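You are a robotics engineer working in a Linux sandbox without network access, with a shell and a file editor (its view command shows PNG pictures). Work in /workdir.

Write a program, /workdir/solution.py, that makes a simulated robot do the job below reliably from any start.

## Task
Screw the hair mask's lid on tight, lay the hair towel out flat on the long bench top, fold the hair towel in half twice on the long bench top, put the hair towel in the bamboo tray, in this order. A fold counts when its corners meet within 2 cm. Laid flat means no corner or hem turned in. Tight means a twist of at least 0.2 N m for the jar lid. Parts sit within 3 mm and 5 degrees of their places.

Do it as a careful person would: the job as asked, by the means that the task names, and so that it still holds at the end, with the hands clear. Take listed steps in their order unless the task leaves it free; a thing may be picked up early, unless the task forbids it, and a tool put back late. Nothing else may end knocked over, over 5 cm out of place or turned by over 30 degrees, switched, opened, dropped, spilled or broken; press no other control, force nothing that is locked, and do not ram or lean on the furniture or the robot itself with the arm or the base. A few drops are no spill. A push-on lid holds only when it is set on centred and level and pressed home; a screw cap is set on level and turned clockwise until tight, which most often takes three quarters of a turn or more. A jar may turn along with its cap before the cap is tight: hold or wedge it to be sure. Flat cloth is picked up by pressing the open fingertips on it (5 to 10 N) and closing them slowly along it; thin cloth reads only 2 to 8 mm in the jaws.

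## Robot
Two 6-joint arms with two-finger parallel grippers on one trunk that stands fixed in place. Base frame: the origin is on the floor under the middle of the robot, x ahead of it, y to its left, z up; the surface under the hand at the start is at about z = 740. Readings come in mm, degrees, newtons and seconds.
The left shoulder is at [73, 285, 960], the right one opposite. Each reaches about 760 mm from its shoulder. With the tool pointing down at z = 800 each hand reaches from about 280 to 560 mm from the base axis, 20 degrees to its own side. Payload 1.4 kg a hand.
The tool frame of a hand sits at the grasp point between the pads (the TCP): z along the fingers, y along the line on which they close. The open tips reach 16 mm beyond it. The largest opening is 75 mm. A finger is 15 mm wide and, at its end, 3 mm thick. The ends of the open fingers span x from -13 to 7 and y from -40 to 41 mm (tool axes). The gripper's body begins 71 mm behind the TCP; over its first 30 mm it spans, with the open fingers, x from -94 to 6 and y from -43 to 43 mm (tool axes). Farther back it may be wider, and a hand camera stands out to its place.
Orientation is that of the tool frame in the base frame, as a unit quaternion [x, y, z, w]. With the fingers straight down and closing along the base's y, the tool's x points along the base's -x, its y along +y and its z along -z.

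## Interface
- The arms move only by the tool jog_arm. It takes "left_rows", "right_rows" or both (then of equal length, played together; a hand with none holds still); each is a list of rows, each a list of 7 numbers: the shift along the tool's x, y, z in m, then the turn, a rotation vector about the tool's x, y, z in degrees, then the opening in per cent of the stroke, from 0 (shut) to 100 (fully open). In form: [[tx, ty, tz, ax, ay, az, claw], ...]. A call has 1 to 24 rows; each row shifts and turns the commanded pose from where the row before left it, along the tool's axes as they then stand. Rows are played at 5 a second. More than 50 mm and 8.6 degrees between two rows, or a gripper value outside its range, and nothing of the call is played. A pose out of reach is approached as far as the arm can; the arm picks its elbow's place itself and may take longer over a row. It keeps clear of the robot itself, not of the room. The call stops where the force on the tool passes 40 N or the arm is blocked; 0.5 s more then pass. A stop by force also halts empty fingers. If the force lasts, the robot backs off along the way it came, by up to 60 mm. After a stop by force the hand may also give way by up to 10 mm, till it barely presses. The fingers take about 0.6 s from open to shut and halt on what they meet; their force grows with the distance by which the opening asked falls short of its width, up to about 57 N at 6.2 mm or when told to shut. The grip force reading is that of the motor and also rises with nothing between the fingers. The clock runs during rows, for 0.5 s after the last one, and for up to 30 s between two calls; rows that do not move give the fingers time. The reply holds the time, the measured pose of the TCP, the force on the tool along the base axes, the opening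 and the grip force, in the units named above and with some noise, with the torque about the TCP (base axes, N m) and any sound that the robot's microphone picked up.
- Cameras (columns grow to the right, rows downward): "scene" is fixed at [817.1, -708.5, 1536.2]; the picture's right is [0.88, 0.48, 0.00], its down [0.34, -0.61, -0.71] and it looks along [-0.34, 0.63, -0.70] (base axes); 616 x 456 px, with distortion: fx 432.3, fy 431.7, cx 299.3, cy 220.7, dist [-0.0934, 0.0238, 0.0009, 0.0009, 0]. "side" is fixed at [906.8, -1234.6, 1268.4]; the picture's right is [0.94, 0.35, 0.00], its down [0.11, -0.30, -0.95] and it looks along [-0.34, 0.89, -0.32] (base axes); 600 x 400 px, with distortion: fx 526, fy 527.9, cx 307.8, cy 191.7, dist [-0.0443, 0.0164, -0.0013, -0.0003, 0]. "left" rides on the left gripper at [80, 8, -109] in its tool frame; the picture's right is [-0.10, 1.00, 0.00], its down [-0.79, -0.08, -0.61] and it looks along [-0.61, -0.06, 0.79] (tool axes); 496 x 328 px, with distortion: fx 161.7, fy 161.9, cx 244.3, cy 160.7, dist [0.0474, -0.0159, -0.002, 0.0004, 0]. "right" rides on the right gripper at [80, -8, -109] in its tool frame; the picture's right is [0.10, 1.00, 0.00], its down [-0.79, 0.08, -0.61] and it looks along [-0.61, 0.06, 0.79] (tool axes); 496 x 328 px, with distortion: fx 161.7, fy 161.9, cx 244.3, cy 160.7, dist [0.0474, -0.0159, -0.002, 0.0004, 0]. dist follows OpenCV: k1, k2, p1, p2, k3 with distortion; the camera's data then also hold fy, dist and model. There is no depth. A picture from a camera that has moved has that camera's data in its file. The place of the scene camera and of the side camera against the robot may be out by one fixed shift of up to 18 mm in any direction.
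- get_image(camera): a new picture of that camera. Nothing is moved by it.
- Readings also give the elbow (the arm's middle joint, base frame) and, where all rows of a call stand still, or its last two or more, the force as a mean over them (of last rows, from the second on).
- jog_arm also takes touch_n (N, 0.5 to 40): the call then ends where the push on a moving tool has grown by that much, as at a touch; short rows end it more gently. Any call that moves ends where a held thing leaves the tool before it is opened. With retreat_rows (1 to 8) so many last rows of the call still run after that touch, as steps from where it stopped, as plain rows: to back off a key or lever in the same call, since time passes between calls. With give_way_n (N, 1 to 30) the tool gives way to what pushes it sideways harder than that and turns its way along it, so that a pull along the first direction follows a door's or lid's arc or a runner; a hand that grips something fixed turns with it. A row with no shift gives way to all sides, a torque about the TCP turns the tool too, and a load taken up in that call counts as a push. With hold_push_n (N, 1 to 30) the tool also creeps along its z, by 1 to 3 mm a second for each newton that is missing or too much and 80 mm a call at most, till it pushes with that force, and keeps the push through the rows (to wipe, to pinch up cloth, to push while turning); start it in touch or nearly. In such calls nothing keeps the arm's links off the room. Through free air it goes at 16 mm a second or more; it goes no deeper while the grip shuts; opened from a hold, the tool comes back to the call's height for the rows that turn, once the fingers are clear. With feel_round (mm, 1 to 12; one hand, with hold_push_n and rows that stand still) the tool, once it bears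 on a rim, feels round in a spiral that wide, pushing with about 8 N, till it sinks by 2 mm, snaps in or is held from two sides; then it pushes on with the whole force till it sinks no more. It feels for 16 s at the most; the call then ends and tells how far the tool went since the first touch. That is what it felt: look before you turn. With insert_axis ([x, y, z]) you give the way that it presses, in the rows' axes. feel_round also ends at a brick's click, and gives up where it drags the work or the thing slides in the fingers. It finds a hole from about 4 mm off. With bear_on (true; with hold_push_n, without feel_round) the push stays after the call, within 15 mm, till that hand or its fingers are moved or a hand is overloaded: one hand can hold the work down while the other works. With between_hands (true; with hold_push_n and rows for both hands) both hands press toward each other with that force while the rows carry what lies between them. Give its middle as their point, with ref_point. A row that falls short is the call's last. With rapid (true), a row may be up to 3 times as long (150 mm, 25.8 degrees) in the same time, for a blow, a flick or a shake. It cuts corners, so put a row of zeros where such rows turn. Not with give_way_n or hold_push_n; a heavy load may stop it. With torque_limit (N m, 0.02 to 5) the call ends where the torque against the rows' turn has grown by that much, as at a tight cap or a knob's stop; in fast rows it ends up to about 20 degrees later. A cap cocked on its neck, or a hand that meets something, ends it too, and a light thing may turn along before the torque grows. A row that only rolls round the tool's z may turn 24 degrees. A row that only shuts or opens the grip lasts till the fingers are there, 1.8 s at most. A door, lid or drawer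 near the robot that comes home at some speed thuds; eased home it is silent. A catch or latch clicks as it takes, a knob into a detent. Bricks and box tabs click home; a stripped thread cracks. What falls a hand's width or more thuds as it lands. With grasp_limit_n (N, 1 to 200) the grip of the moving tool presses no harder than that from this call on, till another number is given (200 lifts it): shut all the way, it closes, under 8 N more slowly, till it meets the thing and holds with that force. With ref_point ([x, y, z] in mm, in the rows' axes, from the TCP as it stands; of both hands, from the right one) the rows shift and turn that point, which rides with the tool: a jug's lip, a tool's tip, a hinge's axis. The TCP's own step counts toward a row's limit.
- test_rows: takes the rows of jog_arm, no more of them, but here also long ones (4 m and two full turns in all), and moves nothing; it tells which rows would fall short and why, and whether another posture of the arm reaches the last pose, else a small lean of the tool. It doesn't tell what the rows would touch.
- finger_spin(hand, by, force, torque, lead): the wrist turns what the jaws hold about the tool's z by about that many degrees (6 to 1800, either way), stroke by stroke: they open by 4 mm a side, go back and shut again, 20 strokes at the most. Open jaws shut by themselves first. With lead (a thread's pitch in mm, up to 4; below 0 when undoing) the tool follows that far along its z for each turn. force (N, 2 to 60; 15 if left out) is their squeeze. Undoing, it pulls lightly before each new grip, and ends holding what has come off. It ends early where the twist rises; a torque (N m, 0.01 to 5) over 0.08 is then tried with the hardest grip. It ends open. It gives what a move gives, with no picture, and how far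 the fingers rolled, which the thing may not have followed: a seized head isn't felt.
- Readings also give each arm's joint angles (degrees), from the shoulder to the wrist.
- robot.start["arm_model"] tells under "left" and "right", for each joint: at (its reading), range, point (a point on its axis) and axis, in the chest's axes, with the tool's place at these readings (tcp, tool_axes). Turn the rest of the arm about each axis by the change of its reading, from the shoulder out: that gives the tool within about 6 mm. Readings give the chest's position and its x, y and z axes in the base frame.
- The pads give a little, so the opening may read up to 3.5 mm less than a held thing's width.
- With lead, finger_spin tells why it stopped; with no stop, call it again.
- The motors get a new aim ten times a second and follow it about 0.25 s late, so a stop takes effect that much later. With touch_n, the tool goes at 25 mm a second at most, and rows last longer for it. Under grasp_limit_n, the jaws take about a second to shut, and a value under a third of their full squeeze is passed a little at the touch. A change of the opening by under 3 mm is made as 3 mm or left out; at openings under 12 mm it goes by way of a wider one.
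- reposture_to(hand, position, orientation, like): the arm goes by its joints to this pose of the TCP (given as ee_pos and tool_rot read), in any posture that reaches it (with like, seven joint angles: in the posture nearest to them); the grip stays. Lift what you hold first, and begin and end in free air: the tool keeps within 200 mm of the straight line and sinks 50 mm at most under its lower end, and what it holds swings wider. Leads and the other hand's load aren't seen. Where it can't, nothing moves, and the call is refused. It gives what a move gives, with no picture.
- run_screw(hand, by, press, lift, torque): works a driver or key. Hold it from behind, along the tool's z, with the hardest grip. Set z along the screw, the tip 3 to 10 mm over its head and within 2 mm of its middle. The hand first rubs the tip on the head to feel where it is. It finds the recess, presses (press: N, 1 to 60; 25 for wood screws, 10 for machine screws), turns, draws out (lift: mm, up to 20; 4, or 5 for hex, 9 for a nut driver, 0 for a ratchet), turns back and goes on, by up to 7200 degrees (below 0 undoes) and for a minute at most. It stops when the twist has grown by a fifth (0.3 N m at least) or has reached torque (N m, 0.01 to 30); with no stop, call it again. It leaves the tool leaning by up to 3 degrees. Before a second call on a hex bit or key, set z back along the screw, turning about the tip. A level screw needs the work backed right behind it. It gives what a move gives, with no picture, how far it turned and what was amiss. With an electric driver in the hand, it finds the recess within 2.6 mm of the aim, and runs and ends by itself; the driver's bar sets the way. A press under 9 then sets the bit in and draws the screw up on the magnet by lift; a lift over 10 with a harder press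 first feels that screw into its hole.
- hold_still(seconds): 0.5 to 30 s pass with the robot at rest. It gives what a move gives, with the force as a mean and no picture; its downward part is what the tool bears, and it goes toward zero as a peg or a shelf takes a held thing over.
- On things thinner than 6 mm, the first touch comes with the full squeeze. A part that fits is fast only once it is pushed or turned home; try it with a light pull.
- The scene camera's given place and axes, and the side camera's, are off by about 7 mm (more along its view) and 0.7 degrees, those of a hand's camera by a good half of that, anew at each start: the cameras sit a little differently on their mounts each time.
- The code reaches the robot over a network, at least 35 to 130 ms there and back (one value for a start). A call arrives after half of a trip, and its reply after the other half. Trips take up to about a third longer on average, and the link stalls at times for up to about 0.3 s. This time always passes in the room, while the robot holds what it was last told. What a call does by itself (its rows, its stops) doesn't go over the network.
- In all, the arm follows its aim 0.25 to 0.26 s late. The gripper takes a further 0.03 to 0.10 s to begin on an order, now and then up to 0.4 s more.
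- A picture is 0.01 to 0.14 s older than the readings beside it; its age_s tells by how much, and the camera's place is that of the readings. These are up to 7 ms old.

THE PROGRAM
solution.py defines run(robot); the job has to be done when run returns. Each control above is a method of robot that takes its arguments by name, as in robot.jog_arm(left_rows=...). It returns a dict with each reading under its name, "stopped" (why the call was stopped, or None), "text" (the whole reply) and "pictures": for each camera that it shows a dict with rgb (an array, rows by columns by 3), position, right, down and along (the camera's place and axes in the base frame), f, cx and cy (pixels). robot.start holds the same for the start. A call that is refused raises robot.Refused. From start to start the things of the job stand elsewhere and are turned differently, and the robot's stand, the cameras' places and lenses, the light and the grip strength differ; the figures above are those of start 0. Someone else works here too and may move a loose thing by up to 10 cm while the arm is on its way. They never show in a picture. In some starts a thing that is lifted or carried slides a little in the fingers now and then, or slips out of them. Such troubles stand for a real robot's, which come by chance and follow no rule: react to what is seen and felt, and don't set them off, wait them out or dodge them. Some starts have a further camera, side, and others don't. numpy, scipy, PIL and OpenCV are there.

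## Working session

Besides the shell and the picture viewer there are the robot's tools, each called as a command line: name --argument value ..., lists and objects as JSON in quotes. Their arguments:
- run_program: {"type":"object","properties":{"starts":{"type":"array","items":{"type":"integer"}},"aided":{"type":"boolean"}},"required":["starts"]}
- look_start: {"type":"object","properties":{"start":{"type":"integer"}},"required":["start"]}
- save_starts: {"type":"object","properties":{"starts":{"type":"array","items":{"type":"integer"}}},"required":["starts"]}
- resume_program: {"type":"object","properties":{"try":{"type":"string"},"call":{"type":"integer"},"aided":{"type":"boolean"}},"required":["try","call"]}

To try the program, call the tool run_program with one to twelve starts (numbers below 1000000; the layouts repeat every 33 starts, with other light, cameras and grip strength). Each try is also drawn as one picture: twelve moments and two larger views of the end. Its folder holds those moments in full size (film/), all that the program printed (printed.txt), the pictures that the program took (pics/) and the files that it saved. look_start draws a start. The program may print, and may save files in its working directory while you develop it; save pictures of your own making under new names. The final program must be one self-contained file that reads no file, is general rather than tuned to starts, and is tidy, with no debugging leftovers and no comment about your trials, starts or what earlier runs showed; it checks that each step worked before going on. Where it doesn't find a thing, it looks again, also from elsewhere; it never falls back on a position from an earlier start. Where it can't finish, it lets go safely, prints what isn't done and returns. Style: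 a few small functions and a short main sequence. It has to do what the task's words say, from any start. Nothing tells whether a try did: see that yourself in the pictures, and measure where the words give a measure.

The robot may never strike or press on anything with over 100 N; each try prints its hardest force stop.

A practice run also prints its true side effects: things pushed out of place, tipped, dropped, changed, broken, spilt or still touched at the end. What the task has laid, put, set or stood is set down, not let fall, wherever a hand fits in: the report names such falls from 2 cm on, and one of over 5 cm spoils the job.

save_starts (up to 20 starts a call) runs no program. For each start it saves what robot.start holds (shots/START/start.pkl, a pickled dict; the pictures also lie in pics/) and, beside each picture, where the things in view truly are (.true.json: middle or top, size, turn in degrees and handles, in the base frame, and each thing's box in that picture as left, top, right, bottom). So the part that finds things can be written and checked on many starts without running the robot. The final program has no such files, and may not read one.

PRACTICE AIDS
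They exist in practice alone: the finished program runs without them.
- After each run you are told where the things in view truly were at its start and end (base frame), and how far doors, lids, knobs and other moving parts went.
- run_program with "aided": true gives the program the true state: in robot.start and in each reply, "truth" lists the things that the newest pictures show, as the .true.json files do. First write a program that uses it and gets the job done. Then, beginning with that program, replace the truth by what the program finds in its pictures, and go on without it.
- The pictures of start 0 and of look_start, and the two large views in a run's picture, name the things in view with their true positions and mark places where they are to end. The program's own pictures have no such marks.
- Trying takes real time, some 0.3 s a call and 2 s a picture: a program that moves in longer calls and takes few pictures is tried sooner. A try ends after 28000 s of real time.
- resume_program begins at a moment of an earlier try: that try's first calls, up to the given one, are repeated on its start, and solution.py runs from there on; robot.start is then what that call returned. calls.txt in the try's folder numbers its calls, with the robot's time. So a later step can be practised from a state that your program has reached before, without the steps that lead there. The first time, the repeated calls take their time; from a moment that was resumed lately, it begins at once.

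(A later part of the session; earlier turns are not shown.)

```bash
cd /workdir; cat dev/src/b_sight.py
```

```text
# ------------------------------------------------------------------- cameras

class Camera:
    """A camera, fixed in the room or riding on an arm, with the error found in its mount."""

    def __init__(self, name, data, arm=None):
        self.name, self.arm, self.error = name, arm, np.zeros(6)
        self.place, self.axes = given_pose(data)
        if arm:
            tcp, tool = arm.read_pose
            self.place, self.axes = tool.T @ (self.place - tcp) - TIP, tool.T @ self.axes

    def adapt(self, pictures, bench):
        """Learn how warm and how bright the bench top looks to this camera."""
        points = grid(bench.centre, 800, 12).reshape(-1, 3)
        points = points[bench.outside(points) < 0]
        seen = np.concatenate([p.colours(p.pixels(points)) for p in pictures if p.camera is self])
        seen = seen[warmth(seen) > 0.05]
        self.wood, self.light = np.median(warmth(seen)), np.percentile(seen.sum(-1), 70)


def given_pose(data):
    return np.array(data['position']), np.array([data['right'], data['down'], data['along']]).T


def warmth(rgb):
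    """Above 0 for wood, about 0 for grey, well below 0 for the towel."""
    return (rgb[..., 0] - rgb[..., 2]) / (rgb.sum(-1) + 15)


# Corners of the parts of a hand that its own camera sees, in tool axes from the fingertips.
FINGER = np.array([[9, -1, 2], [9, 5, 2], [12, 25, -62], [12, 25, -95], [-35, -1, -85]])
PALM = np.array([[12, y, z] for y in (-44, 44) for z in (-79, -120)])


class Picture:
    def __init__(self, camera, data):
        self.camera = camera
        self.rgb = cv2.GaussianBlur(np.asarray(data['rgb'], np.float32), (0, 0), 0.6)
        self.focal = np.array([data['f'], data.get('fy', data['f'])])
        self.middle = np.array([data['cx'], data['cy']])
        self.dist = np.array(data.get('dist', np.zeros(5)), float)
        if camera.arm:
            place, axes = given_pose(data)
            tool = axes @ camera.axes.T
            self.read_tip = place - tool @ camera.place
            self.q = inverse(camera.arm.base, self.read_tip, tool)
        self.locate()
        self.hand = np.zeros(self.rgb.shape[:2], np.uint8)
        if camera.arm:
            finger = FINGER + [0, camera.arm.gap / 2, 0]
            for part in finger, finger * [1, -1, 1], PALM:
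                outline = self.pixels(self.tip + part @ self.tool.T).round().astype(np.int32)
                cv2.fillConvexPoly(self.hand, cv2.convexHull(outline), 1)

    def locate(self):
        camera, arm = self.camera, self.camera.arm
        self.tip, self.tool = chain(arm.base, self.q + arm.offset)[2:] if arm else (0, np.eye(3))
        self.place = self.tip + self.tool @ (camera.place + camera.error[:3])
        self.axes = self.tool @ camera.axes @ rotation(camera.error[3:])

    def distorted(self, xy):
        k1, k2, p1, p2 = self.dist[:4]
        square = (xy ** 2).sum(-1, keepdims=True)
        return (xy * (1 + k1 * square + k2 * square ** 2) + [p2, p1] * (square + 2 * xy ** 2)
                + 2 * np.array([p1, p2]) * xy.prod(-1, keepdims=True))

    def pixels(self, points):
        """Where points show; those out of view come far outside the picture."""
        local = (points - self.place) @ self.axes
        xy = local[..., :2] / np.maximum(local[..., 2:], 0.1 * norm(local)[..., None])
        inside = norm(xy)[..., None] < 1.85
        return np.where(inside, self.distorted(xy) * self.focal, -1e4) + self.middle

    def local_rays(self, pixels):
        xy = seen = (pixels - self.middle) / self.focal
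        for _ in range(6):
            xy = xy + seen - self.distorted(xy)
        return unit(np.concatenate([xy, np.ones_like(xy[..., :1])], -1))

    def rays(self, pixels):
        return self.local_rays(pixels) @ self.axes.T

    def colours(self, pixels):
        """The colours at these pixels, NaN outside the picture."""
        rows, columns = pixels[..., 1], pixels[..., 0]
        return np.stack([map_coordinates(plane, [rows, columns], order=1, cval=np.nan)
                         for plane in self.rgb.transpose(2, 0, 1)], -1)

    def tint(self, rgb):
        """Warmth beyond that of the bench top; NaN where the dark robot is in the way."""
        tint, light = warmth(rgb) - self.camera.wood, rgb.sum(-1) / self.camera.light
        hidden = (light < 0.15) | ((light < 0.5) & (abs(tint - GREY_TINT) < 0.065))
        return np.where(hidden, np.nan, tint)

    def tints(self, points):
        pixels = self.pixels(points)
        hidden = map_coordinates(self.hand, [pixels[..., 1], pixels[..., 0]], order=0)
        return np.where(hidden, np.nan, self.tint(self.colours(pixels)))

    def sharpness(self, points):
        """Pixels for each square millimetre of a level surface at these points."""
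        way = self.place - points
        return self.focal[0] ** 2 * abs(way[..., 2]) / norm(way) ** 3

    def edges(self, pixels, normal, feature, reach):
        """Near each pixel, where the feature falls most steeply along the normal, and how far."""
        steps = np.arange(-reach - 1.5, reach + 1.6, 0.5)
        line = pixels[:, None] + steps[:, None] * normal[:, None]
        along = normal[:, None, ::-1] * [1, -1]
        profile = feature(sum(self.colours(line + k * along) for k in (-1, 0, 1)) / 3)
        fall = np.nan_to_num(profile[:, :-4] - profile[:, 4:])
        best = fall[:, 1:-1].argmax(1)
        before, peak, after = (fall[np.arange(len(best)), best + k] for k in range(3))
        shift = steps[best + 3] + (after - before) / np.maximum(8 * peak - 4 * (before + after), 1e-9)
        clear = (np.maximum(before, after) <= peak) & (np.minimum(before, after) > 0)
        return pixels + shift[:, None] * normal, np.where(clear, peak, 0)

    def normals(self, points, outward):
        """In the picture, the outward direction of a level edge through each point."""
        pixels = self.pixels(points)
        normal = unit(self.pixels(points + np.cross(UP, outward)) - pixels)[:, ::-1] * [1, -1]
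        return normal * np.sign((normal * (self.pixels(points + outward) - pixels)).sum(1))[:, None]


# ------------------------------------------------------------ finding things

BENCH_SIZE, TRAY_SIZE, BOARD_SIZE = (810.0, 1400.0), (330.0, 220.0), (170.0, 80.0)
TRAY_HEIGHT, BOARD_HEIGHT = 30.0, 8.0
GREY_TINT, TRAY_TINT, TOWEL_TINT = -0.115, 0.08, -0.29


def grid(centre, half, step, height=0.0):
    """Points of a square on a level; the first index runs along x and the second along y."""
    steps = np.arange(-(half // step), half // step + 1) * step
    return at(centre, height) + np.stack(np.meshgrid(steps, steps, [0], indexing='ij'), -1)[:, :, 0]


class Shape:
    """A level rectangle whose first side runs along its yaw; with a radius it grows round."""

    def __init__(self, centre, yaw=0.0, size=(0, 0), height=0.0, radius=0.0):
        self.centre, self.yaw, self.size = at(centre, height), yaw, np.array(size, float)
        self.height, self.radius, self.axes = height, radius, turn(2, yaw)[:, :2]

    def point(self, local):
        return self.centre + np.asarray(local) @ self.axes.T

    def outside(self, points):
        """How far points lie outside it; below 0 inside."""
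        beyond = abs((points - self.centre) @ self.axes) - self.size / 2
        return norm(np.maximum(beyond, 0)) + np.minimum(beyond.max(-1), 0) - self.radius

    def outline(self, count):
        """So many points along each side, and the outward direction at each."""
        shares = np.linspace(-1, 1, count + 2)[1:-1, None]
        sides = np.array([[1, 0], [0, 1], [-1, 0], [0, -1]])
        points = np.concatenate([side + shares * side[::-1] for side in sides]) * self.size / 2
        return self.point(points), np.repeat(sides, count, 0) @ self.axes.T


def blend(pictures, points, vote, doubt=0.03):
    """The pictures' votes for these points, weighed by sharpness; 0 where none sees them."""
    votes = np.array([vote(picture, points) for picture in pictures])
    weights = np.array([p.sharpness(points) for p in pictures]) * ~np.isnan(votes)
    return (np.nansum(votes * weights, 0) / (weights.sum(0) + doubt)).astype(np.float32)


def match(votes, points, band, size=(0, 0), radius=0.0, allowed=True):
    """The shape with the most votes just inside its outline and the fewest just outside."""
    step, height = points[1, 0, 0] - points[0, 0, 0], points[0, 0, 2] - BENCH_Z
    around = grid([0, 0], norm(np.array(size)) / 2 + radius + band, step)
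    best = -np.inf, None
    for yaw in range(-90, 90, 2) if size[0] else [0]:
        outside = Shape([0, 0], yaw, size, radius=radius).outside(around)
        inner, outer = (np.clip(k * outside / step, 0, 1) * (abs(outside) < band) for k in (-1, 1))
        kernel = (inner / inner.sum() - outer / outer.sum()).astype(np.float32)
        score = cv2.filter2D(votes, -1, kernel, borderType=cv2.BORDER_CONSTANT) * allowed
        if score.max() > best[0]:
            best = score.max(), Shape(points.reshape(-1, 3)[score.argmax()], yaw, size, height, radius)
    return best


def like(tint):
    """A vote that is 1 for this tint, and -1 for the bench top and for what is far from both."""
    return lambda picture, points: np.clip(1.4 - 3 * abs(picture.tints(points) / tint - 1), -1, 1)


def find_bench(pictures):
    def wooden(picture, points):
        seen = picture.colours(picture.pixels(points))
        return np.where(seen.sum(-1) > 150, np.clip(warmth(seen) / 0.05 - 1.3, -1, 1), np.nan)

    points = grid([400, 100], 1600, 16)
    return match(blend(pictures, points, wooden, 0.003), points, 80, BENCH_SIZE)[1]


def find_tray(pictures, bench):
    points = grid(bench.centre, 780, 5, 0.6 * TRAY_HEIGHT)
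    on_bench = bench.outside(points)
    votes = blend(pictures, points, like(TRAY_TINT))
    score, tray = match(votes, points, 30, TRAY_SIZE, allowed=on_bench < -80)
    return Shape(tray.centre, tray.yaw, TRAY_SIZE, TRAY_HEIGHT) if score > 0.5 else None


def find_board(pictures, bench, tray):
    """The board has the bench's colour, but it is paler and has sharp edges."""
    def paler(picture, points):
        seen = picture.colours(picture.pixels(points))
        wood = (abs(picture.tint(seen)) < 0.04).astype(np.float32)
        light = np.log(np.nan_to_num(seen.sum(-1)) + 1) * wood
        around = cv2.blur(light, (9, 9)) / (cv2.blur(wood, (9, 9)) + 1e-6)
        return np.where(wood > 0, np.clip((light - around) / 0.07, -1, 1), np.nan)

    points = grid([350, 0], 720, 3, BOARD_HEIGHT)
    votes = blend([picture for picture in pictures if picture.camera.arm], points, paler)
    votes *= (bench.outside(points) < -15) & (tray.outside(points) > 30)
    score, board = match(votes, points, 9, BOARD_SIZE)
    return board if score > 0.4 else None


class Round:
    """A round thing: its tint and the rings (radius, height) that make its outline."""

    def __init__(self, name, tint, width, rings):
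        self.name, self.tint, self.width, self.rings = name, tint, width, rings
        self.top_radius, self.height = rings[0]

    def search(self, pictures, near, half, allowed):
        """Its rough place within a square, or None."""
        points = grid(near, half, 3, self.height + 2)
        votes = blend(pictures, points, like(self.tint))
        score, shape = match(votes, points, 12, radius=self.top_radius, allowed=allowed(points))
        return at(shape.centre, 0) if score > 0.6 else None

    def measure(self, picture, foot):
        """The middle of its foot by its outline in one picture, or None."""
        circle = np.array([heading(angle) for angle in range(0, 360, 5)])
        normal, sign = circle[::2, :2], np.sign(self.tint)
        rings = np.concatenate([radius * circle + height * UP for radius, height in self.rings])
        for reach in (9, 5, 3):
            outline = rings[(picture.pixels(foot + rings) @ normal.T).argmax(0)]
            pixels, fall = picture.edges(picture.pixels(foot + outline), normal,
                                         lambda rgb: sign * picture.tint(rgb), reach)
            inner = picture.tint(picture.colours(pixels - 2.5 * normal))
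            outer = picture.tint(picture.colours(pixels + 2.5 * normal))
            good = (fall > 0.015) & (abs(inner / self.tint - 1) < 0.6) & (abs(outer) < 0.045)
            if good.sum() < 14:
                return None

            def misfit(shift):
                seen = picture.pixels(foot + flat(shift) + outline)
                return ((seen - pixels) * normal).sum(1)[good]

            foot = foot + flat(least_squares(misfit, [0, 0], loss='soft_l1').x)
        return foot


JAR = Round('jar', -0.07, 56, [(25, 56), (28, 44), (28, 40)])
LID = Round('lid', 0.12, 58, [(29, 14), (29, 0)])


# --------------------------------------------------------------- calibration

# How far the joints (degrees), a camera's mount (mm, degrees) and the fingertips (mm) may be out.
ARM_DOUBT = np.array([1.5, 2.0, 2.0, 3.0, 3.0, 3.0, 2.5, 2.5, 2.5, 0.3, 0.3, 0.3])
TIP_DOUBT = 4.0
PLAY = 0.35


def bench_edges(picture, bench, reach):
    """Rays (camera axes) to the edges of the bench top, with each one's place on the outline."""
    points, outward = bench.outline(70)
    normal = picture.normals(points, outward)
    pixels, fall = picture.edges(picture.pixels(points), normal, warmth, reach)
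    inner, outer = (picture.colours(pixels + k * normal) for k in (-3, 3))
    good = ((fall > 0.02) & (warmth(inner) > 0.07) & (warmth(outer) < 0.6 * warmth(inner))
            & (warmth(outer) > -0.1) & (outer.sum(-1) > 0.5 * inner.sum(-1))
            & (((points - picture.place) * outward).sum(1) > 0))
    return np.flatnonzero(good), picture.local_rays(pixels[good])


def edge_misfit(picture, points, outward, rays, slack):
    """How far the rays miss the edges, less what the play in the joints explains."""
    planes = unit(np.cross(points - picture.place, np.cross(UP, outward))) @ picture.axes
    miss = (planes * rays).sum(1) * picture.focal[0]
    weight = 1 / np.sqrt(1 + abs(miss) / slack)
    lever = np.cross(rays, planes) * weight[:, None] * picture.focal[0] * np.radians(PLAY)
    play = np.linalg.solve(lever.T @ lever + np.eye(3), lever.T @ (weight * miss))
    return np.r_[weight * miss - lever @ play, play, (picture.tip - picture.read_tip) / TIP_DOUBT]


def calibrate(pictures, rough):
    """Fit the bench, the joints' offsets and the hand cameras' mounts to the bench's edges."""
    cameras = list(dict.fromkeys(picture.camera for picture in pictures))

    def assume(x):
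        for camera, errors in zip(cameras, x[3:].reshape(-1, 12) * ARM_DOUBT):
            camera.arm.offset, camera.error = errors[:6], errors[6:]
        for picture in pictures:
            picture.locate()
        return Shape(rough.centre[:2] + 10 * x[:2], rough.yaw + x[2], BENCH_SIZE)

    def misfit(x):
        points, outward = assume(x).outline(70)
        return np.concatenate([x[3:], x[:3] / 5] + [
            edge_misfit(picture, points[index], outward[index], rays, reach / 4)
            for picture, (index, rays) in zip(pictures, found)])

    x = np.zeros(3 + 12 * len(cameras))
    for reach in (24, 24, 14, 14, 7, 7, 4, 4, 4):
        bench = assume(x)
        found = [bench_edges(picture, bench, reach) for picture in pictures]
        misses = misfit(x)
        slopes = [(misfit(x + step) - misses) / 0.01 for step in 0.01 * np.eye(len(x))]
        x = x - np.linalg.lstsq(np.transpose(slopes), misses, rcond=None)[0]
    return assume(x)
```

```bash
cd /workdir; cat dev/src/c_room.py; cat dev/src/d_jar.py
```

```text
# ------------------------------------------------------------------ the room

# Places (x, y to the arm's own side, height) with pitch and roll from which a hand views the bench.
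VIEWS = [(300, 310, 215, 0, 0), (430, 330, 200, 3, 0), (400, 430, 170, 0, 75),
         (430, 170, 170, 0, -75), (600, 160, 130, 45, 0), (400, 160, 220, 6, 20),
         (560, 330, 300, 60, -40)]


class Room:
    """The robot and what it has found out about its bench."""

    def __init__(self, robot):
        self.robot, self.body = robot, Body(robot)
        self.cameras = {name: Camera(name, data, getattr(self.body, name, None))
                        for name, data in robot.start['pictures'].items()}
        self.places = {}

    def look(self, name):
        return Picture(self.cameras[name], self.robot.get_image(camera=name)['pictures'][name])

    def tour(self, views):
        """Pictures of both hands from these views, and of the room's cameras."""
        pictures = []
        for x, y, height, pitch, roll in views:
            self.body.move({arm: arm.pose(at([x, y * arm.sign], height), pitch, roll * arm.sign)
                            for arm in self.body.arms}, speed=240)
            pictures += [self.look(arm.name) for arm in self.body.arms]
        return pictures + [self.look(name) for name, camera in self.cameras.items() if not camera.arm]

    def survey(self):
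        """Calibrate the arms and find the things on the bench."""
        pictures = [Picture(self.cameras[name], data) for name, data in self.robot.start['pictures'].items()]
        pictures += self.tour(VIEWS)
        self.bench = calibrate([p for p in pictures if p.camera.arm], find_bench(pictures))
        self.body.update(self.body.reply)
        for arm in self.body.arms:
            arm.aim = arm.aim + arm.offset
        for camera in self.cameras.values():
            camera.adapt(pictures, self.bench)
        self.take_stock(pictures)

    def take_stock(self, pictures):
        self.tray = find_tray(pictures, self.bench)
        self.board = find_board(pictures, self.bench, self.tray)
        self.heap = find_heap(pictures, self.bench)
        for thing in JAR, LID:
            self.places[thing] = thing.search(pictures, self.bench.centre, 780, self.is_open)

    def is_open(self, points):
        return (self.bench.outside(points) < 0) & (self.tray.outside(points) > 0)

    def support(self, point, radius):
        """The height at which a round thing rests there: on the board, partly on it, or off it."""
        return BOARD_HEIGHT * np.clip(0.6 - self.board.outside(point) / radius * 0.6, 0, 1)

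    def clearance(self, points, but=None):
        """The distance from these points to the nearest thing that stands on the bench."""
        things = [Shape(place, radius=thing.width / 2) for thing, place in self.places.items() if thing is not but]
        return np.min([shape.outside(points) for shape in things + [self.tray, self.heap]], 0)

    def free_spot(self, arm, wish, thing, room=75, least_x=230):
        """The clear, flat spot nearest to the wish where this hand can stand upright."""
        points = grid(arm.base, 420, 10).reshape(-1, 3)
        free = np.min([self.clearance(points, thing), self.board.outside(points) + 10,
                       20 - self.bench.outside(points)], 0)
        reach = abs(norm(points[:, :2] - arm.base[:2]) - 355)
        cost = norm(points - at(wish, 0)) + 20 * np.maximum(room - free, 0) + 1e4 * ((reach > 50) | (points[:, 0] < least_x))
        return points[cost.argmin()]


def parked(arm):
    return arm.pose(at([370, 450 * arm.sign], 220), 30)


def find_heap(pictures, bench):
    points = grid(bench.centre, 780, 5, 10)
    blue = blend(pictures, points, like(TOWEL_TINT)) * (bench.outside(points) < 0) > 0
    count, labels, stats, _ = cv2.connectedComponentsWithStats(blue.astype(np.uint8))
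    inside = points[labels == 1 + stats[1:, cv2.CC_STAT_AREA].argmax()]
    centre, size, yaw = cv2.minAreaRect(inside[:, :2].astype(np.float32))
    return Shape(centre, yaw, size)


# ------------------------------------------------------------------- the jar

HOVER = 95.0
GRIP_HEIGHTS = {JAR: 16.0, LID: 2.5}
CARRY = 28.0
SEATED = 50.5
LID_GRIP = 51.0
HOLD_HEIGHT = 170.0
TIGHT = 0.55


def holds(arm, thing):
    return -3 < arm.gap - thing.width < 2


def round_grasp(room, arm, thing):
    """The tool's axes and the fingertips' height that suit a round thing where it stands."""
    foot, choices = room.places[thing], []
    for turned in range(-100, 101, 10):
        yaw = bearing(foot - arm.base) + turned
        fingers = Shape(foot, yaw).point([[[x, side * y] for x in (-8, 12) for y in (28, 44)] for side in (-1, 1)])
        under = BOARD_HEIGHT * (room.board.outside(fingers).min(1) < 3)
        height = max(under.max() + 2, room.support(foot, thing.width / 2) * (thing is JAR) + GRIP_HEIGHTS[thing])
        try:
            tool = arm.pose(at(foot, height), yaw=yaw, lift=70)[1]
        except Trouble:
            continue
        cost = (abs(turned) / 30 + tilt_of(tool) + max(0, 20 - room.clearance(fingers, thing).min())
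                + (thing is LID) * (2 * np.ptp(under) + under.max()))
        choices.append((cost, tool, height))
    for _, tool, height in sorted(choices, key=lambda choice: choice[0]):
        if foot[0] > 340 or all(room.body.allows(arm, at(foot - [6, 0, 0], up), tool) for up in (height, 50, HOVER)):
            return tool, height
    raise Trouble('the %s is out of reach' % thing.name)


def sight(room, picture, thing):
    """Where the picture shows the thing, near its last place, or None."""
    rough = thing.search([picture], room.places[thing], 140, room.is_open)
    return None if rough is None else thing.measure(picture, at(rough, room.support(rough, thing.width / 2)))


def pick_up(room, arm, thing):
    """Hover till the thing shows right under the hand, grip it and lift it a little.

    Returns the height of the fingertips over the thing's foot.
    """
    body = room.body
    for _ in range(10):
        tool, height = round_grasp(room, arm, thing)
        arm.grip = 75
        body.move({arm: arm.pose(at(room.places[thing], HOVER), tilt_of(tool), yaw=yaw_of(tool))})
        seen = sight(room, room.look(arm.name), thing)
        log('seen',thing.name,seen,ERR(thing,seen),'height %.0f'%height,'tilt %.0f'%tilt_of(tool))
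        if seen is None:
            room.take_stock(room.tour(VIEWS))
            continue
        moved, room.places[thing] = norm(flat(seen - room.places[thing])), seen
        if moved > 4:
            continue
        if body.move({arm: [(at(seen, height + 70), tool), (at(seen, height), tool)]}, speed=120):
            body.settle([arm])
            body.set_grip({arm: 0}, 5)
            REL('gripped',arm,thing)
            body.move({arm: (at(seen, height + CARRY), tool)}, speed=100)
            if holds(arm, thing):
                return height - (seen[2] - BENCH_Z)
            body.move({arm: (at(seen, height), tool)})
        body.set_grip({arm: 75}, 3)
        body.move({arm: (at(seen, height + 70), tool)})
    raise Trouble('the %s could not be picked up' % thing.name)


def upright(arm, point, height, roll=0):
    return at(point, height), arm.posed(at(point, height), 0, 0, roll)


def carried(arm, point, height):
    """The pose over the point that faces outward and keeps what is held as level as it is."""
    return arm.pose(at(point, height), tilt_of(arm.goal()[1]))


def let_go(body, arm, point, height):
    """Lower what is held till it rests, and open the fingers."""
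    body.move({arm: (at(point, height - 1), None)}, speed=60)
    body.press([arm], 2)
    body.set_grip({arm: 75}, 4)


def set_down(room, arm, thing, spot, height):
    start, end = (flat(point - arm.base) for point in (arm.tip, spot))
    between = arm.base + unit(start + end) * (norm(start) + norm(end)) / 2
    room.body.move({arm: [carried(arm, point, height + CARRY) for point in (between, spot)]},
                   speed=150, smooth=True)
    let_go(room.body, arm, spot, height)
    room.places[thing] = spot
    REL('set',arm,thing)
    room.body.move({arm: upright(arm, spot, HOVER)})


def lay_lid_on(room, arm, height):
    """Steer the held lid by the hand's camera, lay it on the jar and let go. Returns the hand's place."""
    body, aim = room.body, room.places[JAR]
    body.move({arm: (arm.goal()[0] + (HOVER - CARRY) * UP, None)})
    for _ in range(8):
        beyond = 45 * unit(flat(aim - arm.base))
        body.move({arm: carried(arm, aim + beyond, HOVER + height)}, speed=150)
        body.settle([arm], 1.0)
        picture = room.look(arm.name)
        jar, lid = sight(room, picture, JAR), LID.measure(picture, arm.tip - height * UP)
        log('lay: jar',jar,ERR(JAR,jar),'lid',None if lid is None else lid-arm.tip,ERR(LID,lid))
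        if jar is None:
            raise Trouble('the jar is not where it was set down')
        room.places[JAR] = jar
        miss = flat(jar + beyond - (arm.tip if lid is None else lid))
        aim = aim + miss
        if norm(miss) < 2.5:
            break
    body.move({arm: [carried(arm, aim, HOVER + height), carried(arm, aim, JAR.height + 8 + height)]}, speed=100)
    body.settle([arm], 1.0)
    LJ('over',arm)
    let_go(body, arm, aim, SEATED + height)
    LJ('laid',arm)
    return aim


def align(body, arm, place):
    """Close the jaws on jar and lid together from several sides, till the lid drops onto the neck."""
    for roll in 0, 90, 45, 0:
        body.move({arm: upright(arm, place, 32, roll)}, speed=80)
        body.settle([arm])
        body.set_grip({arm: 50}, 6)
        body.set_grip({arm: 75}, 3)
        LJ('clamp',arm)


def grip_lid(body, arm, place, height, roll):
    """Go round the lid with open jaws and grip it anew. True if the lid is between them."""
    body.set_grip({arm: 75}, 3)
    body.move({arm: upright(arm, place, height, roll)}, speed=80)
    body.settle([arm])
    body.set_grip({arm: 0}, 4)
    LJ('regrip',arm,(body.left.gap,body.left.tip))
    return holds(arm, LID)


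def thread_on(body, arm, place):
    """Turn the lid back till it lies level on the neck, then onto the thread. True if it is held."""
    if not grip_lid(body, arm, place, LID_GRIP + 1, 0):
        return False
    LJ('grip',arm)
    body.press([arm], 12)
    body.move({arm: upright(arm, place, LID_GRIP + 1, 95)}, push=5)
    for height, roll in (LID_GRIP, 95), (LID_GRIP - 1, 10):
        body.press([arm], 12)
        body.move({arm: upright(arm, place, LID_GRIP, -100)}, push=12)
        body.press([arm], 0)
        LJ('turned',arm)
        if not grip_lid(body, arm, place, height, roll):
            return False
    return True


def meeting_place(room, holder, turner):
    """Where one hand can hold the jar from the side while the other turns the lid from above."""
    def leeway(point):
        poses = {holder: (point, holder.posed(point, 90)), turner: upright(turner, point, HOLD_HEIGHT + 38)}
        return min(-25 - room.bench.outside(point),
                   *(arm.leeway(inverse(arm.base, *pose)) for arm, pose in poses.items()))

    wish = at([370, -150], HOLD_HEIGHT)
    points = grid(wish, 100, 10, HOLD_HEIGHT).reshape(-1, 3)
    return max(points, key=lambda point: min(leeway(point), 5) - norm(point - wish) / 40)


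def twist_home(body, turner, holder):
    """Turn the lid in strokes till the twist shows that it is tight. True if it got so."""
    place, apart = turner.goal()[0], turner.tip - holder.tip - 1.5 * UP
    for _ in range(8):
        height = place[2] - BENCH_Z
        free = body.move({turner: upright(turner, place, height, -90)}, spin=20, torque_limit=0.3)
        LJ('stroke %s'%free,turner,body.left.torque*10)
        roll, tight = turner.q[5], False
        while not (free or tight) and roll > -108:
            roll -= 3
            body.move({turner: upright(turner, place, height, roll)}, spin=10)
            LJ('more %.0f'%roll,turner,body.left.torque*10)
            tight = abs(turner.torque[2]) > TIGHT
        body.move({turner: upright(turner, place, height, turner.q[5] + 2 * tight)})
        if tight:
            return True
        body.set_grip({turner: 75}, 3)
        body.settle([holder])
        place = holder.tip + apart
        if not any(grip_lid(body, turner, place, place[2] - BENCH_Z - lower, 10) for lower in (0, 5, 10)):
            raise Trouble('the lid cannot be gripped again')
    return False


def tighten(room, turner, spot):
    """Lift the jar by its lid, hold it with the other hand and turn the lid tight.

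    Returns False if the lid came up alone; it is still in the hand then.
    """
    body, holder = room.body, room.body.other(turner)
    point = meeting_place(room, holder, turner)
    level = holder.pose(point, 90)[1]
    before = holder.pose(point - 80 * level[:, 2], 90)
    waiting = holder.pose(at([point[0] - 10, point[1] + 270 * holder.sign], 200), 60)
    body.move({holder: holder.pose(at([390, 300 * holder.sign], 220), 45)})
    body.move({turner: [upright(turner, spot, 80, 10), upright(turner, point, HOLD_HEIGHT + 36, 10)],
               holder: [waiting, before]}, speed=150)
    body.settle([turner])
    LJ('up',turner)
    if not holds(turner, LID):
        raise Trouble('the lid slipped out of the hand')
    body.move({holder: (point + 8 * level[:, 2], level)}, speed=100)
    body.settle([holder])
    body.set_grip({holder: 0}, 5)
    held = holder.gap > 45
    log('holder',holder.gap,holder.tip-holder.goal()[0])
    tight = held and twist_home(body, turner, holder)
    body.set_grip({holder: 75}, 3)
    body.move({holder: [before, waiting]})
    body.move({holder: parked(holder), turner: upright(turner, spot, HOVER)})
    if held and not tight:
        set_down(room, turner, JAR, spot, LID_GRIP - 2)
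        raise Trouble('the lid does not get tight')
    return tight


def close_jar(room):
    """Stand the jar on a free spot, screw the lid on tight and put the jar out of the way."""
    body, arm = room.body, room.body.right
    body.move({body.left: parked(body.left), arm: arm.pose(at([400, -300], 170))})
    spot = room.free_spot(arm, [380, -130], JAR, 100, 300)
    set_down(room, arm, JAR, spot, pick_up(room, arm, JAR))
    height = pick_up(room, arm, LID)
    if room.board.outside(room.places[LID]) < LID.width / 2 + 5:
        set_down(room, arm, LID, room.free_spot(arm, room.places[LID], LID, 95), height + 2)
        height = pick_up(room, arm, LID)
    for _ in range(3):
        place = lay_lid_on(room, arm, height)
        align(body, arm, place)
        if not thread_on(body, arm, place):
            body.set_grip({arm: 75}, 3)
            body.move({arm: upright(arm, place, HOVER + 30)})
            raise Trouble('the lid fell off the jar')
        if tighten(room, arm, at(place, 0)):
            del room.places[LID]
            set_down(room, arm, JAR, room.free_spot(arm, [180, -600], JAR, 55), LID_GRIP - 2)
            return
        height = GRIP_HEIGHTS[LID]
    raise Trouble('the lid does not take to the thread')
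```

```bash
cd /workdir; cat dev/src/e_towel.py
```

```text
# ----------------------------------------------------------------- the towel

WIDTH, LENGTH = 262.0, 436.0
HELD = WIDTH / 2 - 9
JAWS = 44.0


def find_site(room):
    """Where the towel can lie flat with its corners in reach: x of the shape points away."""
    centres, best = grid([450, 0], 420, 7)[35:85].reshape(-1, 3), (np.inf, None)
    things = (room.tray.outline(12)[0], 22), (room.board.outline(12)[0], 12), (room.places[JAR][None], 90)
    for yaw in range(-30, 61, 5):
        towel = Shape([0, 0], yaw, (WIDTH, LENGTH))
        margins = [towel.outside(points - centres[:, None]).min(1) - gap for points, gap in things]
        margins.append(-25 - room.bench.outside(centres[:, None] + towel.outline(4)[0]).max(1))
        cost = abs(yaw) / 3 + sum(12 * np.maximum(-margin, 0) + np.maximum(20 - margin, 0) for margin in margins)
        for arm in room.body.arms:
            near, far, wrist = ((centres + towel.point([x, 180 * arm.sign]) - arm.base)[:, :2]
                                for x in (-HELD, HELD, HELD - 170))
            cost += np.maximum(norm(far) - 520, 0) / 2 + 10 * np.maximum(norm(wrist) - 485, 0)
            cost += 4 * np.maximum(220 - near[:, 0], 0) + 4 * np.maximum(295 - norm(near), 0) + norm(wrist) / 50
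        if cost.min() < best[0]:
            best = cost.min(), Shape(centres[cost.argmin()], yaw, (WIDTH, LENGTH))
    return best[1]


def cloth(picture, points):
    """A vote that is 1 on the towel and -1 off it."""
    return np.clip((TOWEL_TINT / 2 - 0.01 - picture.tints(points)) / 0.06, -1, 1)


class Patch:
    """The towel as pictures show it from above, within a square."""

    def __init__(self, room, pictures, centre, half, height=5.0):
        self.grid = grid(centre, half, 2, height)
        self.votes = blend(pictures, self.grid, cloth, 0.002)
        blue = ((self.votes > 0) & (room.bench.outside(self.grid) < 0)).astype(np.uint8)
        blue = cv2.morphologyEx(blue, cv2.MORPH_OPEN, np.ones((2, 2), np.uint8))
        blue[:-1, :-1] = blue[1:, 1:]
        _, labels, stats, _ = cv2.connectedComponentsWithStats(blue)
        large = np.flatnonzero(stats[1:, cv2.CC_STAT_AREA] > 100) + 1
        self.mask = np.isin(labels, large)
        self.points = self.grid[self.mask]

    def tip(self, direction):
        """The point that sticks out farthest in this direction."""
        return self.points[(self.points @ direction).argmax()]

    def around(self, point, radius):
        return self.points[norm(self.points - point) < radius]

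    def footing(self, yaw, direction):
        """The farthest place in this direction where open jaws across the yaw both stand on cloth."""
        jaws = Shape([0, 0], yaw, (18, JAWS + 10)).outside(grid([0, 0], 36, 2)) < 0
        places = self.grid[cv2.filter2D(self.mask * 1.0, -1, jaws / jaws.sum()) > 0.97]
        if not len(places):
            raise Trouble('the towel is not where it was laid')
        return places[(places @ direction).argmax()]


def view(arm, point, height=130.0):
    """The pose from which the hand's camera has this point in the middle of its free view."""
    for pitch in range(0, 66, 3):
        back, _, up = turn(1, -pitch) @ [-83, 0, 125]
        ahead = back + (height + up) * np.tan(np.radians(pitch + 12))
        tip = at(point - ahead * unit(flat(point - arm.base)), height)
        if arm.reaches(tip, arm.posed(tip, pitch)):
            break
    return arm.pose(tip, pitch)


def find_end(room, arm, guess, direction):
    """A place for a pinch just inside the towel's farthest tip in this direction, or None."""
    for _ in range(5):
        arm.grip = 56
        room.body.move({arm: view(arm, guess)})
        patch = Patch(room, [room.look(arm.name)], guess, 200)
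        if not len(patch.points):
            return None
        tip = patch.tip(direction)
        last, guess = guess, patch.around(tip, 50).mean(0)
        log('end',arm.name,tip[:2],guess[:2],NEAR(tip))
        if norm(flat(guess - last)) < 20:
            return guess
    return None


def level_jaws(arm, point, yaw, drift=0):
    """The tool's axes for a pinch, with the jaws as nearly across the yaw as the arm allows."""
    for turned in sorted(range(-90, 91, 10), key=abs):
        for tilt in range(46):
            tool = leaning(yaw + turned, tilt)
            if all(arm.reaches(at(point + share * drift, height), tool) for share, height in ((0, 0), (0, 45), (1, 0))):
                return tool
    raise Trouble('the %s hand cannot reach the towel' % arm.name)


def pinch(body, places, opening, push=7.0):
    """Press the open fingertips on the cloth and close them along it. True if all hands hold it.

    Each hand has a (point, yaw, drift): the drift is its own way while it closes.
    """
    tools = {arm: level_jaws(arm, *place) for arm, place in places.items()}

    def poses(height, share=0):
        return {arm: (at(point + share * drift, height + 8 * np.sin(np.radians(tilt_of(tools[arm])))), tools[arm])
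                for arm, (point, _, drift) in places.items()}

    for arm in places:
        arm.grip = opening
    body.move({arm: [poses(height)[arm] for height in (40, 14)] for arm in places}, speed=130)
    body.settle(places, 2.5)
    body.move(poses(4), speed=25, push=push)
    body.move(poses(4, 1), push=push, opening=0, rows=8)
    body.press(places, push)
    log('pinch',[(a.name,a.gap,round(tilt_of(a.tool))) for a in places])
    return all(arm.gap > 1.5 for arm in places)


def release(body, drifts, opening):
    """Open the fingers while they press lightly, which spreads the pinched cloth, and rise."""
    body.press(drifts, 3)
    body.move({arm: arm.shifted(drift) for arm, drift in drifts.items()}, push=3, opening=opening, rows=6)
    body.move({arm: arm.shifted(55 * UP) for arm in drifts}, speed=140)


def grab_end(room, arm, guess, direction):
    """Pinch the towel at its farthest tip in this direction. Returns the place."""
    for attempt in range(3):
        guess = find_end(room, arm, guess, direction)
        if guess is None:
            break
        point = guess - 8 * attempt * direction
        if pinch(room.body, {arm: (point, bearing(point - arm.base), np.zeros(3))}, 52 + 8 * attempt):
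            return point
        release(room.body, {arm: np.zeros(3)}, 52)
    raise Trouble('the towel could not be pinched')


def lay_tail(room, arm, site):
    """Let the towel hang from one hand, then draw it down so that its lowest corner trails.

    Returns the tip of that corner, as the other hand sees it.
    """
    body, other = room.body, room.body.other(arm)
    x = site.centre[0] - 20
    y = arm.sign * max(arm.sign * site.centre[1] - 160, 300 - np.sqrt(650 ** 2 - (x - 60) ** 2))
    start = arm.goal()[0]
    rise = [arm.pose(at(start, 200), 25), arm.pose(at((start + at([x, y], 0)) / 2, 470), 70)]
    body.move({arm: rise + [arm.pose(at([x, y], 530), 75)]}, smooth=True, speed=240)
    TW('hang')
    body.move({arm: [arm.pose(at([x, y + arm.sign * along], height), pitch)
                     for along, height, pitch in ((40, 480, 65), (280, 250, 40), (520, 65, 15))]}, smooth=True)
    TW('tail')
    middle = at([x, y + 80 * arm.sign], 0)
    body.move({other: view(other, middle, 220)})
    return Patch(room, [room.look(other.name)], middle, 300).tip(heading(90 * other.sign))


def facing(arm, point, yaw, tilt=0):
    """The hand with its jaws across this yaw; near the bench both fingertips are at one height."""
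    if point[2] < BENCH_Z + 60:
        return arm.pose(point, tilt, yaw=yaw)
    return arm.pose(point, tilt, np.clip(wrap(yaw - bearing(point - arm.base)), -100, 100))


def both(body, site, half, *stops):
    """Routes for hands that hold a line 2 * half long across the site: stops are (x, height, tilt)."""
    return {arm: [facing(arm, at(site.point([x, half * arm.sign]), height), site.yaw, tilt)
                  for x, height, tilt in stops] for arm in body.arms}


def stretch(body, site, stop):
    """Lift the cloth and draw the hands apart till it is taut. Returns half their distance."""
    half = norm(flat(body.left.tip - body.right.tip)) / 2 - 10
    body.move({arm: [arm.shifted(40 * UP)] + route for arm, route in both(body, site, half, stop).items()}, smooth=True)
    while half < 260:
        half += 12
        body.move(both(body, site, half, stop), speed=60)
        taut = norm(body.left.tip - body.right.tip) / 2
        log('   stretch',half,taut,[a.gap for a in body.arms])
        if half - taut > 10:
            break
    return taut


def hold_diagonal(room, site):
    """Get two opposite corners into the hands: the lowest point of a hanging towel is a corner."""
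    body = room.body
    way = unit(flat(body.left.base - room.heap.centre))
    tip = room.heap.centre + 120 * way
    for hanging in range(5):
        holder = min(body.arms, key=lambda arm: norm(tip - arm.base))
        taker = body.other(holder)
        body.move({taker: parked(taker)})
        grab_end(room, holder, tip - 30 * way, way)
        tip, way = lay_tail(room, holder, site), heading(90 * taker.sign)
        log('tip',tip[:2],NEAR(tip),'apart %.0f'%norm(flat(tip - holder.tip)))
        if hanging and norm(flat(tip - holder.tip)) > 400:
            grab_end(room, taker, tip - 30 * way, way)
            return
        body.set_grip({holder: 56}, 3)
        body.move({holder: holder.shifted(80 * UP)})
    raise Trouble('the towel does not hang open')


def lay_flaps(body, site):
    """Stretch the diagonal and lay it down, with the two other corners trailing outward."""
    half = stretch(body, site, (100, 290, 35))
    TW('diagonal')
    body.move(both(body, site, half, (140, 215, 30), (-10, 80, 15), (-108, 14, 5)), smooth=True, speed=160)
    release(body, {arm: np.zeros(3) for arm in body.arms}, 52)
    TW('flaps')


def hem_signs(picture, points):
    """Where a hem shows that runs along the second index: as an outline, or as a thin shadow."""
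    def beside(plane, steps):
        return np.roll(plane, steps, 0), np.roll(plane, -steps, 0)

    rgb = picture.colours(picture.pixels(points))
    on, light = (cv2.blur(np.nan_to_num(plane).astype(np.float32), (15, 1))
                 for plane in (cloth(picture, points), np.log(rgb.sum(-1) + 10)))
    inner, outer = beside(on, 4)
    shadow = (np.minimum(*beside(light, 3)) - light) / 0.03 - 0.4
    return np.clip(np.where(outer > 0.5, shadow, -outer), 0, 1) * (inner > 0.5)


def find_hem(pictures, site, side):
    """The long hem that lies on top and faces this side (1 is far), and how much of it shows."""
    lattice, best = grid([0, 0], 330, 2)[70:-70, :, :2] * [side, 1], (-1, None)
    for turned in range(-44, 45, 4):
        points = Shape(site.centre, site.yaw + turned, height=6).point(lattice)
        signs = np.max([hem_signs(picture, points) for picture in pictures], 0)
        near = cv2.blur(cv2.dilate(signs, np.ones((9, 1))), (1, 5))
        score = cv2.blur(near, (int(LENGTH / 2), 1), borderType=cv2.BORDER_CONSTANT)
        if score.max() > best[0]:
            best = score.max(), Shape(points.reshape(-1, 3)[score.argmax()], site.yaw + turned)
    return best


def lay_edge(body, site, side):
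    """Brush the hanging towel's free edge onto the bench and draw the held edge to this side."""
    half = stretch(body, site, (-150 * side, 300, 5))
    TW('edge')
    stops = (-150, 262, 5), (-140, 225, 5), (-45, 125, 5), (65, 40, 5), (HELD, 9, 5)
    body.move(both(body, site, half, *[(side * x, height, tilt) for x, height, tilt in stops]), smooth=True, speed=160)
    TW('laid')
    release(body, {arm: site.axes[:, 1] * arm.sign * 22 for arm in body.arms}, 44)
    TW('released')


def boxed(points, yaw):
    """The smallest rectangle round the points, with its yaw as near to this one as can be."""
    centre, size, turned = cv2.minAreaRect(points[:, :2].astype(np.float32))
    quarters = round((yaw - turned) / 90)
    return Shape(centre, turned + 90 * quarters, size[::-1] if quarters % 2 else size)


class Sheet:
    """The towel as it lies, seen from above each of its corners."""

    def __init__(self, room, expected, first=1):
        body, pictures = room.body, {}
        for side in first, -first:
            body.move({arm: view(arm, expected.point([side, arm.sign] * expected.size / 2 * [0.65, 0.8]), 170)
                       for arm in body.arms})
            pictures.update({(side, arm.sign): room.look(arm.name) for arm in body.arms})
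        self.pictures = list(pictures.values())
        whole = Patch(room, self.pictures, expected.centre, 380)
        self.box = boxed(whole.points, expected.yaw)
        missing = cv2.distanceTransform(1 - whole.mask.astype(np.uint8), cv2.DIST_L2, 5) * 2
        self.dent = missing[self.box.outside(whole.grid) < 0].max()
        self.blunt = {}
        for key, picture in pictures.items():
            corner = self.box.point(key * self.box.size / 2)
            self.blunt[key] = square_corner(room, picture, corner, self.box.yaw, key)[1]
        self.flat = self.dent < 19 and max(self.blunt.values()) < 10 and all(self.box.size > [WIDTH - 8, LENGTH - 18])
        log('sheet',self.flat,self.box.centre[:2],'%.1f'%self.box.yaw,self.box.size,'dent %.0f'%self.dent,{k:round(v) for k,v in self.blunt.items()})


def square_corner(room, picture, guess, yaw, key):
    """Where the hems meet at the corner key = (far or near, left or right), and how much of its tip is missing."""
    patch = Patch(room, [picture], guess, 160, 4)
    if not len(patch.points):
        raise Trouble('the towel is not where it was laid')
    near = patch.around(patch.tip(turn(2, yaw)[:, :2] @ key), 100)
    box = boxed(near, yaw)
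    corner = box.point(key * (box.size + 2) / 2)
    return corner, norm((near - corner)[:, :2]).min()


def hem_ends(room, hem, side):
    """For each hand, the place for a pinch at its end of the hem, as seen from right above."""
    body, frame = room.body, hem.axes * [side, 1]
    places = {arm: hem.centre + frame @ [-9, (LENGTH / 2 - 27) * arm.sign] for arm in body.arms}
    for _ in range(3):
        body.move({arm: view(arm, places[arm], 120) for arm in body.arms})
        last, places = places, {
            arm: Patch(room, [room.look(arm.name)], places[arm], 130).footing(hem.yaw, frame @ [0.7, arm.sign])
            for arm in body.arms}
        for arm in body.arms: log('hem end',arm.name,places[arm][:2],NEAR(places[arm]))
        if max(norm(flat(places[arm] - last[arm])) for arm in body.arms) < 25:
            break
    return places


def inward(arm, hem):
    """The way a hand goes while it closes, so that its inner finger stands still."""
    return -JAWS / 2 * arm.sign * hem.axes[:, 1]


def take_hem(room, hem, side):
    """Grip both ends of a long hem. True if both hands hold."""
    places = hem_ends(room, hem, side)
    return pinch(room.body, {arm: (place, hem.yaw, inward(arm, hem)) for arm, place in places.items()}, JAWS)


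def spread(room, site):
    """Lift the towel by its top hem and lay it out again, from either side in turn, till it is flat."""
    body = room.body
    for side in (1, -1) * 3:
        sheet = Sheet(room, site, -side)
        if sheet.flat:
            return sheet
        score, hem = find_hem(sheet.pictures, site, side)
        log('hem %.2f'%score,hem.yaw-site.yaw)
        if score < 0.6:
            return None
        if take_hem(room, hem, side):
            lay_edge(body, site, side)
        else:
            release(body, {arm: -inward(arm, hem) for arm in body.arms}, JAWS)
    return None
```

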